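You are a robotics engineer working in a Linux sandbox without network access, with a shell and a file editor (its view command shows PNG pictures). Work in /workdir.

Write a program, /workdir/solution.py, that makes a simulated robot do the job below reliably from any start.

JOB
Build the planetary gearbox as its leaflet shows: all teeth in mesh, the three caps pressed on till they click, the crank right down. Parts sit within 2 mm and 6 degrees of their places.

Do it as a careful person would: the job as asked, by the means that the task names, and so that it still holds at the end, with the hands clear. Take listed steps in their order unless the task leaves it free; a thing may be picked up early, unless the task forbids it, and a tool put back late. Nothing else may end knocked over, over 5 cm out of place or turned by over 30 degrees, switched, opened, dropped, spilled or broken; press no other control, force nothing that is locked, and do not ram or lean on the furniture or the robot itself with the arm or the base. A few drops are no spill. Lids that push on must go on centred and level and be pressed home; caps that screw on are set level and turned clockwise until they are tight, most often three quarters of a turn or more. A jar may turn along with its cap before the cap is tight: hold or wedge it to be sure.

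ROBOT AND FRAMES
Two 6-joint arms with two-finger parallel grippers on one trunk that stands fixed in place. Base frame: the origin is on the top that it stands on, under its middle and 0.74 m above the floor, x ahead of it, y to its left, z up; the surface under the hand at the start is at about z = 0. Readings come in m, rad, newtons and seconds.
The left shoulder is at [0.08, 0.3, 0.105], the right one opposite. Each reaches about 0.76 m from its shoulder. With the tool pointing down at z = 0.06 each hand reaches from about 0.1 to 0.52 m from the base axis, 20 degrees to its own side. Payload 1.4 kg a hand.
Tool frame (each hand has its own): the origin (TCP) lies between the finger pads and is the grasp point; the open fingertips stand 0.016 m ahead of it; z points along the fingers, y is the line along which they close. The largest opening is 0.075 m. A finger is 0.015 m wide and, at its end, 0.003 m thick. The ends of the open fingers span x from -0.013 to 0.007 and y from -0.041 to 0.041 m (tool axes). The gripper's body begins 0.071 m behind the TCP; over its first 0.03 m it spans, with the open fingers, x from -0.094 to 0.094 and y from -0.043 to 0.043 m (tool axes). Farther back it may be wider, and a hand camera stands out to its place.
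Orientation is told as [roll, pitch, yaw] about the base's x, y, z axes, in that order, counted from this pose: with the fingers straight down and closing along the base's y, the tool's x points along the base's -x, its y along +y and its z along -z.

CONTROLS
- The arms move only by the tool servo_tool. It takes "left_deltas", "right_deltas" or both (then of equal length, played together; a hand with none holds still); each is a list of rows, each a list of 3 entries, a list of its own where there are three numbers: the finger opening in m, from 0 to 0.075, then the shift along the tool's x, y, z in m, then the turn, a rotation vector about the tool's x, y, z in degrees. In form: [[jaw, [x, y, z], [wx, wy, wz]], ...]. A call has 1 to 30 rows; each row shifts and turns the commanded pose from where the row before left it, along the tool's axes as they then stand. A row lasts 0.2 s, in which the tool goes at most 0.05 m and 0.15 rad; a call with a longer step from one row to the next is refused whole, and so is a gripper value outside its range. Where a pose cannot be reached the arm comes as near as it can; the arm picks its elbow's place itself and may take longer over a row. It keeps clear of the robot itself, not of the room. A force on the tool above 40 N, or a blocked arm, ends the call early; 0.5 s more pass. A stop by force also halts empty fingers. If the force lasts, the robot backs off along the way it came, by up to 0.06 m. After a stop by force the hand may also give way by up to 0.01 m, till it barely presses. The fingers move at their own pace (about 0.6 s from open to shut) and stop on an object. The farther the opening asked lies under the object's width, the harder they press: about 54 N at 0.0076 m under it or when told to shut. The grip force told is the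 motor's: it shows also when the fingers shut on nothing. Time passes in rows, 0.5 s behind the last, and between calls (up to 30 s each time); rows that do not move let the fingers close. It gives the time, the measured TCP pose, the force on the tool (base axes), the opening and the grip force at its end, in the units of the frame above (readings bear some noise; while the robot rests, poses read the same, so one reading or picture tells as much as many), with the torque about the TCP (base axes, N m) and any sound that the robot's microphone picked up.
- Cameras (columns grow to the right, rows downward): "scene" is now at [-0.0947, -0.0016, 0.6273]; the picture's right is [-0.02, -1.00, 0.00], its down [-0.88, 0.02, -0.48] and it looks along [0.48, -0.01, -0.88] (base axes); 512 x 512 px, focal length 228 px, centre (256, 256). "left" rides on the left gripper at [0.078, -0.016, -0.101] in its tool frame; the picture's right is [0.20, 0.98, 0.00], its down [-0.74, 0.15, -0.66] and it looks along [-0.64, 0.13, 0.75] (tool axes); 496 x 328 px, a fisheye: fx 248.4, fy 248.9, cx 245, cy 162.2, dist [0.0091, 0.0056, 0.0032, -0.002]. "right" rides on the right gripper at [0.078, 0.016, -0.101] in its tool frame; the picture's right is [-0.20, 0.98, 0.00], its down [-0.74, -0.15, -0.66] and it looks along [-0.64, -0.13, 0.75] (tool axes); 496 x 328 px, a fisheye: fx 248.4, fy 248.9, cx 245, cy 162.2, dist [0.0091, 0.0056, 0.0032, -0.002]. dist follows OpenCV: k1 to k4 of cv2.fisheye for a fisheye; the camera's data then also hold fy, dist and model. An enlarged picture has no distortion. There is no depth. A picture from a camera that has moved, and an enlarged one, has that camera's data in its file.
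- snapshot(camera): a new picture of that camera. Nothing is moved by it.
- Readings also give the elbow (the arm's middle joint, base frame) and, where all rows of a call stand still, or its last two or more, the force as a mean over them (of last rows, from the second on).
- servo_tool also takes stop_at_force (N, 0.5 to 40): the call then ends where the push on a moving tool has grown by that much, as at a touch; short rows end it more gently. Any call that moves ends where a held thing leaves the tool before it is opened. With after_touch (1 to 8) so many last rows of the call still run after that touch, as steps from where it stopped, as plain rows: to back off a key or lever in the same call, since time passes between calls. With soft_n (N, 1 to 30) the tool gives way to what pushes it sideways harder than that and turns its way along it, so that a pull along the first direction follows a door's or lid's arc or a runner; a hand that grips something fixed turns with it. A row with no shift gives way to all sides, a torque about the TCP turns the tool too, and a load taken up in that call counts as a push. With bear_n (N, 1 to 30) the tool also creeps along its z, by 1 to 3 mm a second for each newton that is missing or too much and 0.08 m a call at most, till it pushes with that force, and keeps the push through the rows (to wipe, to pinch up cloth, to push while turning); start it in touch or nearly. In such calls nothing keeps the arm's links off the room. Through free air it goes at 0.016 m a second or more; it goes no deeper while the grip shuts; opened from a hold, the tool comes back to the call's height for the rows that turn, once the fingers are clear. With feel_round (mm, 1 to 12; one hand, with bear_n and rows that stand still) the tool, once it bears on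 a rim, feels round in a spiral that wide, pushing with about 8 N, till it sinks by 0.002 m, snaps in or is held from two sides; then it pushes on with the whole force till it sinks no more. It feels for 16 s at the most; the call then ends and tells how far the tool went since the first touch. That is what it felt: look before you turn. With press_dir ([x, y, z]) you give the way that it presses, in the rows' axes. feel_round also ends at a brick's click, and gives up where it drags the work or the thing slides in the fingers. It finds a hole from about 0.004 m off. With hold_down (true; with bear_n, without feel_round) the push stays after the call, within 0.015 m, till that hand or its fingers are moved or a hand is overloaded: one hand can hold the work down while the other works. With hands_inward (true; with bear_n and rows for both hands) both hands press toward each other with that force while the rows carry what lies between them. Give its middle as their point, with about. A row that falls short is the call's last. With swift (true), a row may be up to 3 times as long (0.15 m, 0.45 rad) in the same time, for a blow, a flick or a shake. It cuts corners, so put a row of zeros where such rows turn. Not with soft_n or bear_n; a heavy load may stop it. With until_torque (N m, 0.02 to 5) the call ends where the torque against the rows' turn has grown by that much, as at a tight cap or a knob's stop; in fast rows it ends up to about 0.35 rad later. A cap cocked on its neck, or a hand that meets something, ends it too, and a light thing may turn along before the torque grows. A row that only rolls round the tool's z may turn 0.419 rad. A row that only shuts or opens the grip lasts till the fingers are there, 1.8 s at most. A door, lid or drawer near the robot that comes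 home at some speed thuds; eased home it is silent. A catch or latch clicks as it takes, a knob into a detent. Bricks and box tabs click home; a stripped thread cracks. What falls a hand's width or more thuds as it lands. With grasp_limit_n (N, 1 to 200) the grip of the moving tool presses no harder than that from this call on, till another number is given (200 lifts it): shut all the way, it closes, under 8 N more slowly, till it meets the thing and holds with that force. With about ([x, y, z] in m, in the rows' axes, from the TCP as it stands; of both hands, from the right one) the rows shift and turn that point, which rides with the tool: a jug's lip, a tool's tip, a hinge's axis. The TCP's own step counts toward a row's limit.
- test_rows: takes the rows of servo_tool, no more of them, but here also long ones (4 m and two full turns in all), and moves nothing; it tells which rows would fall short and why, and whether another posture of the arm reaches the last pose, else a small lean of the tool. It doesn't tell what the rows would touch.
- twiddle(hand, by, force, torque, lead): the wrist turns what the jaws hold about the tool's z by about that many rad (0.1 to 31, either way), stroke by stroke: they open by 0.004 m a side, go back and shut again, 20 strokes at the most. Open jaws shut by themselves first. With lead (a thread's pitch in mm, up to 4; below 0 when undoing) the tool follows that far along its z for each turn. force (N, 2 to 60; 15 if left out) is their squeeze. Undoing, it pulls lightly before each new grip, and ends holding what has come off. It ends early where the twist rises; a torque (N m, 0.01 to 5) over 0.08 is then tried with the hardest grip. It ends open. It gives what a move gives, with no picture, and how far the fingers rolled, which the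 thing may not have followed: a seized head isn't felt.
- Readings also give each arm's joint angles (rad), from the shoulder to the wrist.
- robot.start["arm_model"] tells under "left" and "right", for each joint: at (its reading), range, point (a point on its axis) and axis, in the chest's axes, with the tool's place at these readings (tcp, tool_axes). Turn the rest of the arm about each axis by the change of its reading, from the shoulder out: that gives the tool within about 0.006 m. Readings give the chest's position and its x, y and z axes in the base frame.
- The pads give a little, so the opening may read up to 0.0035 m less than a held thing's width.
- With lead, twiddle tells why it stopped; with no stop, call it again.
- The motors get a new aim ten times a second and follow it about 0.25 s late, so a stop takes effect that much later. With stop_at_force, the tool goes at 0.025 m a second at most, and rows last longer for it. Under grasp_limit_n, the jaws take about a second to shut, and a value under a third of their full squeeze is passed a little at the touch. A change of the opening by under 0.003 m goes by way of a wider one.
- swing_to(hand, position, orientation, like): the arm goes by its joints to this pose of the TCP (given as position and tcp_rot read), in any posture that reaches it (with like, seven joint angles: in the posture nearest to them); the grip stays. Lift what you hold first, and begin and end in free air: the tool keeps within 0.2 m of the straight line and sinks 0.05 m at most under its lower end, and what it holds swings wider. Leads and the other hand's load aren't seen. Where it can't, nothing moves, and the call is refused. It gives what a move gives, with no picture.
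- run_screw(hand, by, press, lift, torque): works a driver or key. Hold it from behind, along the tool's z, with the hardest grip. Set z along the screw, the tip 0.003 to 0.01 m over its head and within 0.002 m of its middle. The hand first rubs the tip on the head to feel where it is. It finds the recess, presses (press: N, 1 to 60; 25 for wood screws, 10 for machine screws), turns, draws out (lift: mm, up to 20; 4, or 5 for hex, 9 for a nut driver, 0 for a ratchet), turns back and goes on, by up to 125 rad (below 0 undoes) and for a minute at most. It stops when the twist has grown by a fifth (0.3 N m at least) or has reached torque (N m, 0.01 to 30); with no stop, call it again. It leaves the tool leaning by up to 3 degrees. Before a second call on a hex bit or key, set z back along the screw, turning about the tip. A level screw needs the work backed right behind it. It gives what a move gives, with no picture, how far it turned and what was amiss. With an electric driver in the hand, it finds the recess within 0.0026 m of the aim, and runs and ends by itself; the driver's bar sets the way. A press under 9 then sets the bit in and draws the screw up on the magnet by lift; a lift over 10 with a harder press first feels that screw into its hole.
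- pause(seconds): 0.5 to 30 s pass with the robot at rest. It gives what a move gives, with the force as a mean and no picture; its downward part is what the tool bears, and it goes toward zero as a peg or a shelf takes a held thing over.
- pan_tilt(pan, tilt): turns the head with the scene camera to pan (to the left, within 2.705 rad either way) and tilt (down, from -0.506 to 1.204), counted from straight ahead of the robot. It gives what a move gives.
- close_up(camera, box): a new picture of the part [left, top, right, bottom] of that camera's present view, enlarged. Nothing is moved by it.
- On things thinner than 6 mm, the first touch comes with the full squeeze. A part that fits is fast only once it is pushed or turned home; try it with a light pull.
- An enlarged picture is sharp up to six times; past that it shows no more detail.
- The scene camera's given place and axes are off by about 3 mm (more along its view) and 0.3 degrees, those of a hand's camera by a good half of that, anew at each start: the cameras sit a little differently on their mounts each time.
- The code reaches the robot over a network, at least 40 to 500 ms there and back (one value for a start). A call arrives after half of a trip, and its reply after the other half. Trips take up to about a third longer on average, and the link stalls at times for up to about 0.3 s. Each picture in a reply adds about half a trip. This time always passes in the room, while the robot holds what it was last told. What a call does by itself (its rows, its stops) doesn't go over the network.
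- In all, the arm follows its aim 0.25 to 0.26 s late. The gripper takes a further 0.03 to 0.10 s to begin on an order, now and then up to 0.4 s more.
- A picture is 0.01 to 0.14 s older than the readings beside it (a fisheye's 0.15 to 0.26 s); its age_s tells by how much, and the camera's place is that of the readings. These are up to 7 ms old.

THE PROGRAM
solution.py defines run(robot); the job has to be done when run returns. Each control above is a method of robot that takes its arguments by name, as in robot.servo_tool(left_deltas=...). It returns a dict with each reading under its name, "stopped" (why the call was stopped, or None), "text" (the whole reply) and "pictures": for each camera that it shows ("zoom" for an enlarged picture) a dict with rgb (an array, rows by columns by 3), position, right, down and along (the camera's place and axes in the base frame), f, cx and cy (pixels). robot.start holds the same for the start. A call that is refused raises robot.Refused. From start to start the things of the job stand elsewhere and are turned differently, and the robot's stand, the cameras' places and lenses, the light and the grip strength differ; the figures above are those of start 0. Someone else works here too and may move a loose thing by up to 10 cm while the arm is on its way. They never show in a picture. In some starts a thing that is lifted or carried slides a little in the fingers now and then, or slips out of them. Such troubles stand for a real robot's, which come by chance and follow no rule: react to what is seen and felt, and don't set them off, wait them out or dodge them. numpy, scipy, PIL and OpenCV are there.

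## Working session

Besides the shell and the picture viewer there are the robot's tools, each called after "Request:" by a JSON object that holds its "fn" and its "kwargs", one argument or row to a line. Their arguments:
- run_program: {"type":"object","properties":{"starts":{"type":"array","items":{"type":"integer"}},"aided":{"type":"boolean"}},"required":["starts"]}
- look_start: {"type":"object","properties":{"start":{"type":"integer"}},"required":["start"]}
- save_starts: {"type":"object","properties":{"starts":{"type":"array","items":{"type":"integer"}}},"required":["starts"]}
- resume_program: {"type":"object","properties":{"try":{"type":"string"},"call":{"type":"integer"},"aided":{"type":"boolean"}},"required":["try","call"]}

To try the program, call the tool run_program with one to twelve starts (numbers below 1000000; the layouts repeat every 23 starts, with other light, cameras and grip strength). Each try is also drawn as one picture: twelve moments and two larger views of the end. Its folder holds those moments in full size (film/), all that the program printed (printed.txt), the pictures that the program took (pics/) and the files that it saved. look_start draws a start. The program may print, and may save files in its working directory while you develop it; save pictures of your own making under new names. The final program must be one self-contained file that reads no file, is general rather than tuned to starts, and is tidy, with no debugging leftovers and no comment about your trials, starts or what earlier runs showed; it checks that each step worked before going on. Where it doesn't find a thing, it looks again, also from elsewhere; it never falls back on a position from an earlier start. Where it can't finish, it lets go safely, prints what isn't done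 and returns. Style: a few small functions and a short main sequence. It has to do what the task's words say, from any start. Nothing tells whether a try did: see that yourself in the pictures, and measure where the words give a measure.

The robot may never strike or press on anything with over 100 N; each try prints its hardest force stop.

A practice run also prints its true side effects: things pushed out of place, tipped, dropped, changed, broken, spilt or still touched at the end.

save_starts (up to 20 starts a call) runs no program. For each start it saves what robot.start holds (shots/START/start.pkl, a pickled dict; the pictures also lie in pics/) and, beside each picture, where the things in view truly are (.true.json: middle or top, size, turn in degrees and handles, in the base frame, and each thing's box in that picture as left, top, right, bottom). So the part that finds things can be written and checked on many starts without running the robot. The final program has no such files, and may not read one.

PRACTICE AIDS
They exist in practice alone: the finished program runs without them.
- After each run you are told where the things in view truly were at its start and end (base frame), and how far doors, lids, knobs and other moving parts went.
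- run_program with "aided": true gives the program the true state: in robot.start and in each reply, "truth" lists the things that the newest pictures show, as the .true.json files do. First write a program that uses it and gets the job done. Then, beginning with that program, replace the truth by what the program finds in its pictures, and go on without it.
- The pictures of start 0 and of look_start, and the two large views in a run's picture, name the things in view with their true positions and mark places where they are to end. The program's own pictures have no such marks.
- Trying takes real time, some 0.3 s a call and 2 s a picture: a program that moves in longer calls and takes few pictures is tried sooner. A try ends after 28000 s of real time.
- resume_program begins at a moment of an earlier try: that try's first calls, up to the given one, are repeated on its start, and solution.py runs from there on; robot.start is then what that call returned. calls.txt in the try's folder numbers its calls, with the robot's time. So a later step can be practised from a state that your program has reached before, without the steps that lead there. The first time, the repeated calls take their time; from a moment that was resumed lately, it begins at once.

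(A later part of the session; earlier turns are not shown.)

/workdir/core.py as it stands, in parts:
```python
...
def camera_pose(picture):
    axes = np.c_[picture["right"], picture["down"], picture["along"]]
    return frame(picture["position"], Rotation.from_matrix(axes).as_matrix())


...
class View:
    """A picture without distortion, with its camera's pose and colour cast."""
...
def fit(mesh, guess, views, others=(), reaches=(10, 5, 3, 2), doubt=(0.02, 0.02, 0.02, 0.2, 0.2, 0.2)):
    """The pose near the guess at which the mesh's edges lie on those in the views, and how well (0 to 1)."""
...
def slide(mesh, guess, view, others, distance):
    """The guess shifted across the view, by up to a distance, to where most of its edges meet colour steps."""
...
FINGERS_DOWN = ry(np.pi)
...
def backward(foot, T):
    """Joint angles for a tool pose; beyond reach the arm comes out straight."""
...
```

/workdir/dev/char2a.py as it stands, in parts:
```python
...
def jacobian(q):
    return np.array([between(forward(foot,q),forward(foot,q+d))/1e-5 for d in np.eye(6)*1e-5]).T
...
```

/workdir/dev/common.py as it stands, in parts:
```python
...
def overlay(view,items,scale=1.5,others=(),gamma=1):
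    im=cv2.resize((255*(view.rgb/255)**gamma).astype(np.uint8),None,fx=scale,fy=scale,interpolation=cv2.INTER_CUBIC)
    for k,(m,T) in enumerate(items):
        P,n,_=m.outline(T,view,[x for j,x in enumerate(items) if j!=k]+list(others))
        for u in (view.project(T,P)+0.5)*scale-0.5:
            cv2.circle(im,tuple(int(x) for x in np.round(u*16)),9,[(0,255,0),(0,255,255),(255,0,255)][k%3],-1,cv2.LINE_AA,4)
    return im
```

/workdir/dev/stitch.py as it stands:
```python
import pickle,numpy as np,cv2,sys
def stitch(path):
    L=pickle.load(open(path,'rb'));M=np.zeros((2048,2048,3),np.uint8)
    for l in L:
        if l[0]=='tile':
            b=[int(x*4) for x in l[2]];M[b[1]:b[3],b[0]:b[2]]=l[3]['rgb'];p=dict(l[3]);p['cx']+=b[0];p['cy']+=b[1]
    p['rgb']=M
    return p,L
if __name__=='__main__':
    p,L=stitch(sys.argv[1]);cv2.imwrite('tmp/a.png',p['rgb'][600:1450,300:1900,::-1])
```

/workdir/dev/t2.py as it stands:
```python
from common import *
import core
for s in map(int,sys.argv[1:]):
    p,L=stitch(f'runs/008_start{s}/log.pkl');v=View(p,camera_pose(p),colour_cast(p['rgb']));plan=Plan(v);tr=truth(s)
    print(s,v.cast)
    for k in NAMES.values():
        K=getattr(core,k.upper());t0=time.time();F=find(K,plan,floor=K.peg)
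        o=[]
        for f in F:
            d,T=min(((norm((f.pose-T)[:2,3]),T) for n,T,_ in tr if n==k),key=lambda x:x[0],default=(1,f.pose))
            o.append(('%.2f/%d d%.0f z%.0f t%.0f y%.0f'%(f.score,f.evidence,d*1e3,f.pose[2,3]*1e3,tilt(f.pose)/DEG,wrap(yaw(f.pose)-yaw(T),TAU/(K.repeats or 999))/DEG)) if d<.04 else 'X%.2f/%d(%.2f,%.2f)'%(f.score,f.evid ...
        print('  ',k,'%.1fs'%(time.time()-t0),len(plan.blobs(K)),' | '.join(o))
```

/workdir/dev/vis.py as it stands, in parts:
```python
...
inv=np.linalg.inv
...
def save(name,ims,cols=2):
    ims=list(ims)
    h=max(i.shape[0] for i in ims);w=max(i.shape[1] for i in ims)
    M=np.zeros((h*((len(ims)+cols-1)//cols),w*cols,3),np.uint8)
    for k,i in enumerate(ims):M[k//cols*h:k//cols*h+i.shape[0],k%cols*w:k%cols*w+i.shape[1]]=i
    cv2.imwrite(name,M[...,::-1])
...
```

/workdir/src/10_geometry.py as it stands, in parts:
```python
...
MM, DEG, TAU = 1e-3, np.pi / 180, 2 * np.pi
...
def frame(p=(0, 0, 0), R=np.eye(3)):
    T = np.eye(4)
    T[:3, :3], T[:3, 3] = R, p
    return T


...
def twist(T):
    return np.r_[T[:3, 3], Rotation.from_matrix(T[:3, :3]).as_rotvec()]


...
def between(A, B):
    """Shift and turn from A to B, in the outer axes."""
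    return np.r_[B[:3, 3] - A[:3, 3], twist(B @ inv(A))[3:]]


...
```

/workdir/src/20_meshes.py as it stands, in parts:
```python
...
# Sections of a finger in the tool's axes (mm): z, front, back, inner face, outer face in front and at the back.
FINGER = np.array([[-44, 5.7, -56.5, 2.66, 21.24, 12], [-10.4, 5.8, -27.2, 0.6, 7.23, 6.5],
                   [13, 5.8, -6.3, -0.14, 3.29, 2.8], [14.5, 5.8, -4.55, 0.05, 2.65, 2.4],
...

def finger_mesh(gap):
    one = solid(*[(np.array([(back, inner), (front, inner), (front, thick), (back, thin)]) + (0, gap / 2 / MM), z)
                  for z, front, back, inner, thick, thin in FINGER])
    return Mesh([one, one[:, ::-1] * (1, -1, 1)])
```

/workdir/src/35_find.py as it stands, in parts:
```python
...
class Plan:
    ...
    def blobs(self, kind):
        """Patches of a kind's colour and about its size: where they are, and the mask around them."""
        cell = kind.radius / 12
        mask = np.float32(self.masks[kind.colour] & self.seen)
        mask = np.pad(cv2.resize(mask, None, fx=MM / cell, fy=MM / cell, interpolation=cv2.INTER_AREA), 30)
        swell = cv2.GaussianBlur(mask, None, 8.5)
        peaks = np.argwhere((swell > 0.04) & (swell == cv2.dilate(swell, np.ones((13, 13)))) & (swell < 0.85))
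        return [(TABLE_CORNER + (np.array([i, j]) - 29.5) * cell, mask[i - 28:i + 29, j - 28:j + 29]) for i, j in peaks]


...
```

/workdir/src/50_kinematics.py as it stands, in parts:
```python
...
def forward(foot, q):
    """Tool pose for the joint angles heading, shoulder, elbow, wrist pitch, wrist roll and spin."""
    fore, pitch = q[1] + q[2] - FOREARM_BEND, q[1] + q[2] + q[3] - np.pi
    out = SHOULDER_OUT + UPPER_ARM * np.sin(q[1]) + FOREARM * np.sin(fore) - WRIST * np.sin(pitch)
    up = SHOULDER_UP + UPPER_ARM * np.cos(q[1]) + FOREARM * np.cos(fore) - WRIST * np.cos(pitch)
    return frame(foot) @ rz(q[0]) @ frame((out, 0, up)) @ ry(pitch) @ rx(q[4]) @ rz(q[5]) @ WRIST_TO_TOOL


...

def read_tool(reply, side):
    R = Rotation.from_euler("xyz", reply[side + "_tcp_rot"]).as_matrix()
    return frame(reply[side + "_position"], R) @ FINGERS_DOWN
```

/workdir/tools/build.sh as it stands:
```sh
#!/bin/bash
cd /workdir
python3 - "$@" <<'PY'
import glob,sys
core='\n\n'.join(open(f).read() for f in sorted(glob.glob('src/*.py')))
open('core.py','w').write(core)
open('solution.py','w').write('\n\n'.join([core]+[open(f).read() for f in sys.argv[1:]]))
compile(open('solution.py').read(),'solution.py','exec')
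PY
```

View /workdir/tmp/a.png

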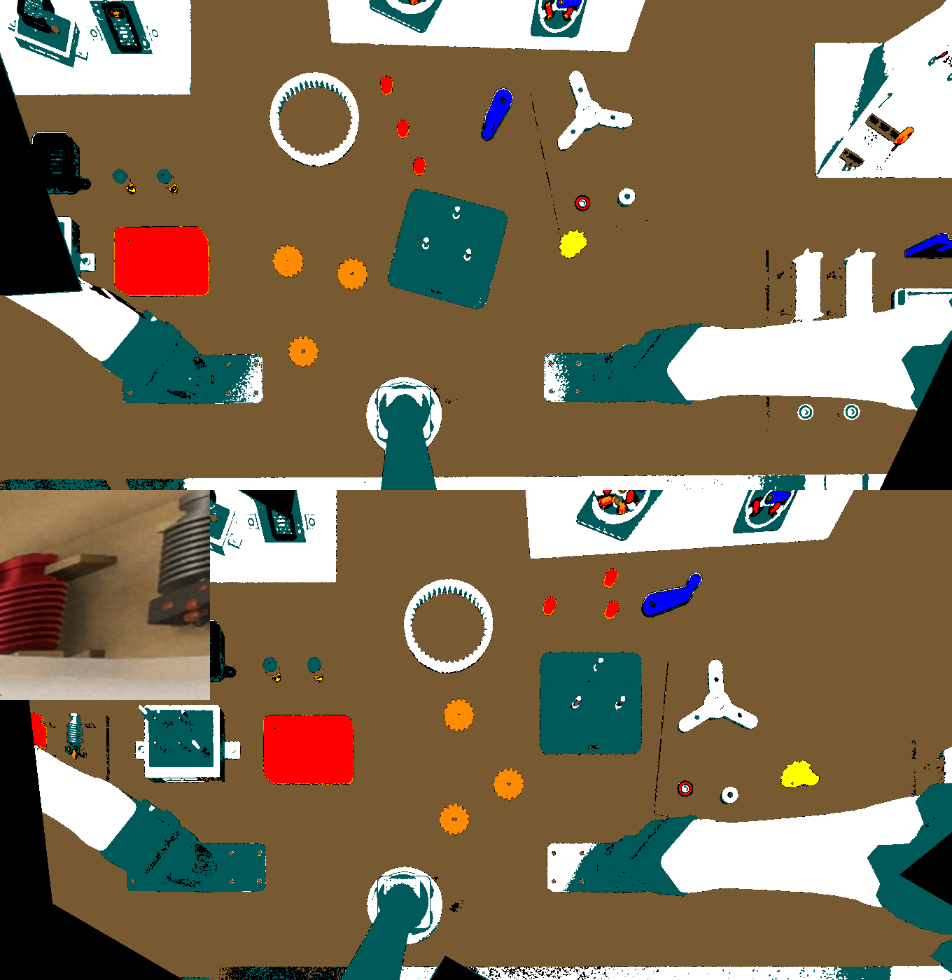

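```bash
cd /workdir && python3 - <<'E'
s=open('src/35_find.py').read()
s=s.replace("""        mask = np.float32(self.masks[kind.colour] & self.seen)
""","""        _, labels, boxes, _ = cv2.connectedComponentsWithStats(np.uint8(self.masks[kind.colour] & self.seen))
        mask = np.float32(boxes[:, 2:4].max(1) * MM < 4.4 * kind.radius)[labels]
""")
s=s.replace(" & (swell < 0.85))",")")
open('src/35_find.py','w').write(s)
s=open('src/20_meshes.py').read()
a=s.index('FINGER = ');b=s.index('def finger_mesh')
s=s[:a]+'''FINGER = np.array([[-71, 6.5, -80, 4, 25, 15], [-43.3, 6.5, -55.7, 2.66, 21.24, 12], [-9.7, 6.6, -26.4, 0.6, 7.23, 6.5],
                   [13.7, 6.6, -5.5, -0.14, 3.29, 2.8], [15.2, 6.6, -3.75, 0.05, 2.65, 2.4],
                   [15.7, 4.15, -2.85, 0.26, 1.8, 1.8]])


'''+s[b:]
open('src/20_meshes.py','w').write(s)
s=open('src/50_kinematics.py').read()
s=s[:s.index('def read_tool')]+'''def jacobian(foot, q, point):
    """How a point that rides on the tool shifts and turns with each joint."""
    T = forward(foot, q)
    return np.array([between(frame(point), forward(foot, q + d) @ inv(T) @ frame(point)) for d in 1e-5 * np.eye(6)]).T / 1e-5
'''
open('src/50_kinematics.py','w').write(s)
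E
tools/build.sh
cat > dev/t4.py <<'E'
from common import *
ims=[];D=[]
for s in(23,24,26,27,29,31,32,33):
    L=pickle.load(open(f'runs/008_start{s}/log.pkl','rb'));o=[]
    for l,gap in zip(L[:4],(.075,.03)*2):
        h=l[1];q=(np.delete(l[4][h+'_joint angles'],2)-[0,0,0,0,np.pi/2,0])*[1,1,1,1,-1,-1]
        T=forward(np.array([.06,.3 if h=='left' else -.3,0]),q);v=View(l[3],camera_pose(l[3]));m=finger_mesh(gap)
        f=fit(m,slide(m,T,v,(),.008),[v],reaches=(14,8,5,3,2),doubt=(.003,)*3+(.002,)*3)
        o.append(twist(inv(T)@f.pose)*1e3)
        if s in(23,33) and gap>.05:ims.append(overlay(v,[(m,f.pose)],.8))
    print(s,o[0],o[1][:3]-o[0][:3],o[2],o[3][:3]-o[2][:3],'%.2f'%f.score);D+=[o[0],o[2]]
print(np.mean(D,0),np.std(D,0));save('tmp/a.png',ims,4)
st=pickle.load(open('shots/0/start.pkl','rb'));print({k:v for k,v in st['pictures']['left'].items() if k!='rgb'})
E
export OMP_NUM_THREADS=1; python3 dev/t4.py > tmp/o1 & python3 dev/t2.py 23 24 29 31 32 | cut -c1-130 > tmp/o2; wait; cat tmp/o1 tmp/o2
```

```text
23 [14.73  3.15 -8.81 -0.    0.    0.  ] [-0.1  -0.05  0.08] [-0.03  0.44 -0.78 -0.69  1.59  0.66] [ 0.87  1.06 -2.04] 0.47
24 [14.9   3.   -9.03 -0.   -0.   -0.  ] [ 0.05 -0.03 -0.03] [ 0.8  -0.46  0.27 -2.76 -0.96 -1.52] [ 0.5   0.41 -2.2 ] 0.46
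26 [15.09  2.97 -9.09 -0.   -0.   -0.  ] [-0.1  -0.    0.09] [ 2.8  -0.01 -2.64 -1.12  1.54  1.29] [-2.02 -0.48  3.09] 0.45
27 [14.95  3.21 -9.17 -0.   -0.   -0.  ] [ 0.07 -0.07 -0.07] [ 0.79 -1.27 -1.91 -2.25 -1.61  0.82] [-0.03 -0.13 -1.1 ] 0.49
29 [15.31  2.9  -9.41 -0.   -0.   -0.  ] [ 0.01 -0.03  0.09] [ 0.79 -0.34 -0.49 -2.28 -1.68 -1.04] [ 0.22  0.09 -1.79] 0.45
31 [14.9   3.12 -9.2  -0.   -0.    0.  ] [-0.02 -0.03  0.11] [ 1.21  1.73 -2.24 -1.04  0.95 -1.36] [ 1.39 -0.1  -1.61] 0.52
32 [15.24  2.91 -9.49  0.    0.    0.  ] [-0.15  0.08  0.16] [-2.18 -0.74  2.46 -1.    1.2  -0.95] [ 1.48  0.44 -3.1 ] 0.46
33 [14.89  2.85 -8.99 -0.   -0.   -0.  ] [-0.21  0.13  0.26] [ 0.96  0.48 -2.68 -3.07 -1.72 -3.3 ] [-1.68 -0.19  2.84] 0.41
[ 7.82  1.5  -5.07 -0.89 -0.04 -0.34] [7.24 1.64 4.24 1.07 1.02 1.06]
{'position': array([0.32, 0.28, 0.21]), 'right': array([-0.21,  0.98, -0.01]), 'down': array([0.75, 0.16, 0.64]), 'along': array([ 0.63,  0.13, -0.76]), 'f': 248.4, 'cx': 245.0, 'cy': 162.2, 'fy': 248.9, 'dist': array([ 0.01,  0.01,  0.  , -0.  ]), 'model': 'fisheye', 'age_s': 0.232}
23 [0.01 0.02]
   base 1.0s 9 0.83/647 d3 z-1 t0 y0
   bearing 0.7s 8 0.81/61 d4 z17 t0 y-0 | X0.52/6(0.34,-0.01) | X0.52/5(0.45,0.03)
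   ring 0.9s 10 0.75/334 d6 z-3 t0 y-4
   planet 1.2s 7 0.85/188 d4 z-1 t1 y0 | 0.86/179 d4 z-2 t0 y-0 | 0.85/172 d5 z-2 t0 y0
   sun 0.5s 1 0.77/97 d15 z-3 t27 y-2
   carrier 2.5s 9 0.86/177 d4 z17 t0 y1
   cap 0.7s 8 0.89/33 d5 z-3 t0 y0 | 0.86/28 d5 z-4 t0 y0 | 0.85/27 d10 z13 t121 y-0
   crank 4.8s 3 0.86/87 d6 z-5 t0 y1 | X0.52/8(0.24,-0.70)
24 [-0.01 -0.07]
   base 0.8s 7 0.85/893 d1 z-4 t0 y-0
   bearing 0.7s 10 0.80/74 d0 z15 t0 y-0
   ring 0.8s 10 0.75/447 d4 z-7 t0 y-4
   planet 1.2s 5 0.86/234 d2 z-5 t0 y0 | 0.81/198 d2 z-6 t0 y0 | 0.82/184 d3 z-5 t0 y-0
   sun 0.5s 1 0.80/184 d2 z-5 t0 y0
   carrier 2.9s 10 0.92/285 d1 z16 t0 y-0
   cap 0.7s 13 0.88/40 d1 z-3 t0 y-0 | 0.85/35 d1 z-3 t0 y-0 | 0.95/34 d1 z1 t19 y-0
   crank 2.5s 3 0.94/165 d3 z-6 t0 y-0
29 [ 0.   -0.01]
   base 1.2s 8 0.85/828 d3 z5 t0 y0
   bearing 0.7s 9 0.71/50 d2 z18 t0 y-0 | X0.51/6(0.40,-0.15)
   ring 0.3s 11 0.80/586 d4 z2 t0 y-4
   planet 1.6s 8 0.86/222 d4 z5 t0 y-0 | 0.86/220 d4 z4 t1 y0 | 0.86/197 d3 z4 t0 y-0
   sun 0.5s 1 0.81/177 d1 z1 t0 y-0
   carrier 2.7s 11 0.93/230 d2 z22 t0 y0
   cap 0.8s 9 0.89/39 d8 z-4 t0 y-0 | 0.90/39 d7 z-5 t0 y-0 | 0.90/38 d6 z-3 t0 y0
   crank 2.4s 2 0.94/157 d4 z2 t0 y-1
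31 [0.01 0.04]
   base 1.2s 8 0.85/856 d3 z-0 t0 y0
   bearing 0.7s 11 0.82/72 d4 z16 t0 y0 | X0.51/7(0.44,-0.22)
   ring 0.3s 10 0.80/574 d5 z-3 t0 y4
   planet 1.2s 6 0.87/228 d3 z-0 t0 y-0 | 0.85/223 d3 z-1 t1 y0 | 0.85/211 d2 z0 t0 y-0
   sun 0.5s 1 0.75/126 d5 z-2 t0 y0
   carrier 2.3s 10 0.92/222 d4 z19 t0 y1
   cap 0.7s 11 0.90/38 d6 z-3 t0 y-0 | 0.88/34 d6 z-3 t0 y0 | 0.86/32 d6 z-4 t0 y0
   crank 2.5s 2 0.92/139 d7 z-2 t0 y1
32 [-0.04 -0.02]
   base 0.8s 8 0.89/936 d6 z-4 t0 y0
   bearing 0.7s 12 0.82/89 d8 z16 t0 y-0 | X0.57/15(0.19,-0.01) | X0.50/5(0.24,-0.13)
   ring 0.7s 7 0.84/557 d3 z-10 t1 y4
   planet 1.2s 9 0.90/248 d5 z-4 t0 y-0 | 0.91/243 d6 z-4 t0 y-0 | 0.84/232 d6 z-1 t0 y-1
   sun 0.5s 1 0.84/196 d7 z-4 t1 y-0
   carrier 2.5s 7 0.89/234 d6 z14 t0 y0
   cap 1.0s 12 0.94/50 d6 z-4 t0 y0 | 0.93/45 d7 z-4 t0 y-0 | 0.90/41 d8 z-4 t0 y-0 | X0.88/25(0.16,-0.26)
   crank 4.8s 3 0.93/130 d6 z-6 t0 y-0 | X0.65/22(0.56,-0.09)
```

View /workdir/tmp/a.png

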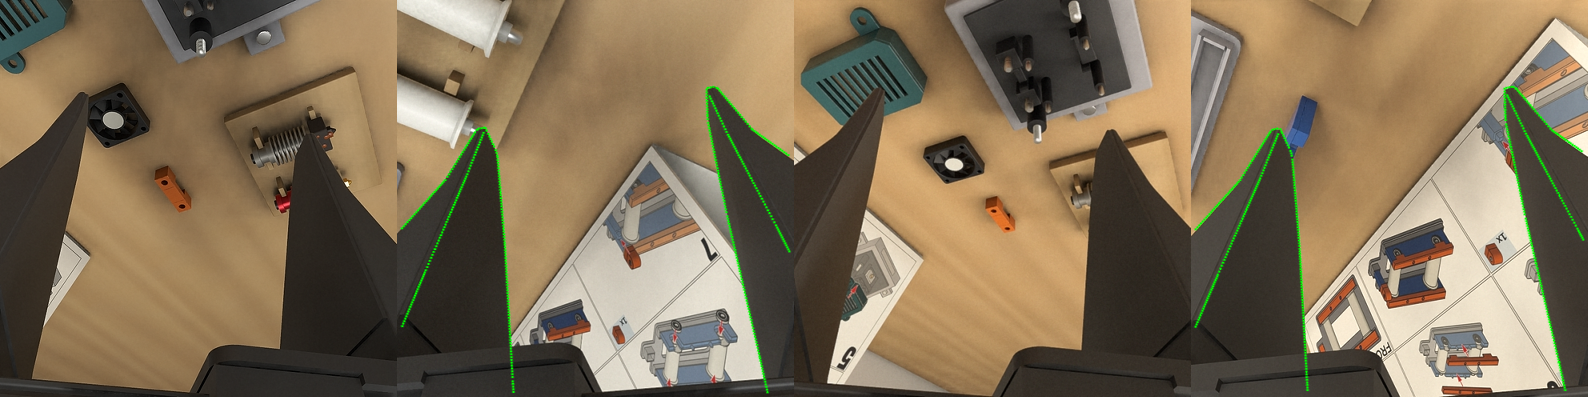

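```bash
cd /workdir && cat >> dev/common.py <<'E'
def read_tool(reply, side):
    R = Rotation.from_euler("xyz", reply[side + "_tcp_rot"]).as_matrix()
    return frame(reply[side + "_position"], R) @ FINGERS_DOWN
E
cat > dev/t4.py <<'E'
from common import *
ims=[];D=[]
for s in(23,24,26,27,29,31,32,33):
    L=pickle.load(open(f'runs/008_start{s}/log.pkl','rb'));o=[];g=[]
    for l in L[:4]:
        h=l[1];gap=l[4][h+'_finger_gap'];T=read_tool(l[4],h);g.append(gap*1e3)
        if s==23 and gap>.05:print(l[4][h+'_joint angles'],backward(np.array([.06,.3 if h=='left' else -.3,0]),T).round(3).tolist())
        v=View(l[3],camera_pose(l[3]));m=finger_mesh(gap);m.sharp[:]=False
        f=fit(m,slide(m,T,v,(),.008),[v],reaches=(14,8,5,3,2),doubt=(.003,)*3+(.0003,)*3)
        o.append(twist(inv(T)@f.pose)[:3]*1e3)
        if s==26:ims.append(overlay(v,[(m,f.pose)],.8))
    print(s,np.array(g),o[0],o[1]-o[0],o[2],o[3]-o[2],'%.2f'%f.score);D+=[o[0],o[2]]
print(np.mean(D,0),np.std(D,0));save('tmp/a.png',ims,4)
E
python3 dev/t4.py
```

```text
[-0.894, 0.265, 0.0, 1.393, 1.45, 1.571, 0.0] [0.893, 0.264, 1.394, 1.449, 0.0, 0.001]
[-0.895, 0.265, 0.0, 1.389, 1.449, 1.578, -0.009] [-0.897, 0.265, 1.391, 1.447, -0.007, 0.008]
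23 [75.  29.7 75.  30.2] [-3.76 -0.7   0.06] [ 0.15 -0.09 -0.33] [ 0.03  0.85 -1.33] [ 0.07  0.02 -0.7 ] 0.57
24 [75.1 30.3 75.1 30.3] [-3.01 -2.43  0.78] [ 0.43  0.22 -1.13] [ 0.35 -0.46  0.13] [ 0.43  0.11 -1.31] 0.64
26 [75.  29.5 75.  29.5] [-3.62  2.86  0.38] [ 0.06  0.26 -0.25] [ 2.49 -0.32 -2.66] [-0.02  0.09 -0.53] 0.57
27 [74.9 30.4 74.9 30.2] [-2.1   2.03 -2.01] [-0.39 -0.14 -0.07] [ 0.22 -1.39 -2.14] [-0.11 -0.14 -0.44] 0.60
29 [75.  29.8 75.  30.1] [-4.13  2.39  2.11] [ 0.21  0.33 -1.16] [ 0.61 -0.24 -0.51] [-0.24 -0.11  0.01] 0.56
31 [75.1 29.5 75.1 30.4] [ 2.64 -0.29 -0.64] [ 0.24 -0.34 -1.19] [ 0.61  1.85 -1.76] [ 0.6  -0.09 -0.66] 0.64
32 [74.9 30.4 74.9 30. ] [-4.29  1.99  0.29] [-0.38  0.06  0.01] [-2.25 -0.89  2.18] [ 0.54  0.38 -0.79] 0.59
33 [75.  29.5 75.  29.5] [-0.45  2.05 -1.92] [ 0.18 -0.2  -0.72] [ 0.58  0.66 -2.77] [ 0.33 -0.04 -1.14] 0.66
[-1.    0.5  -0.61] [2.23 1.51 1.51]
```

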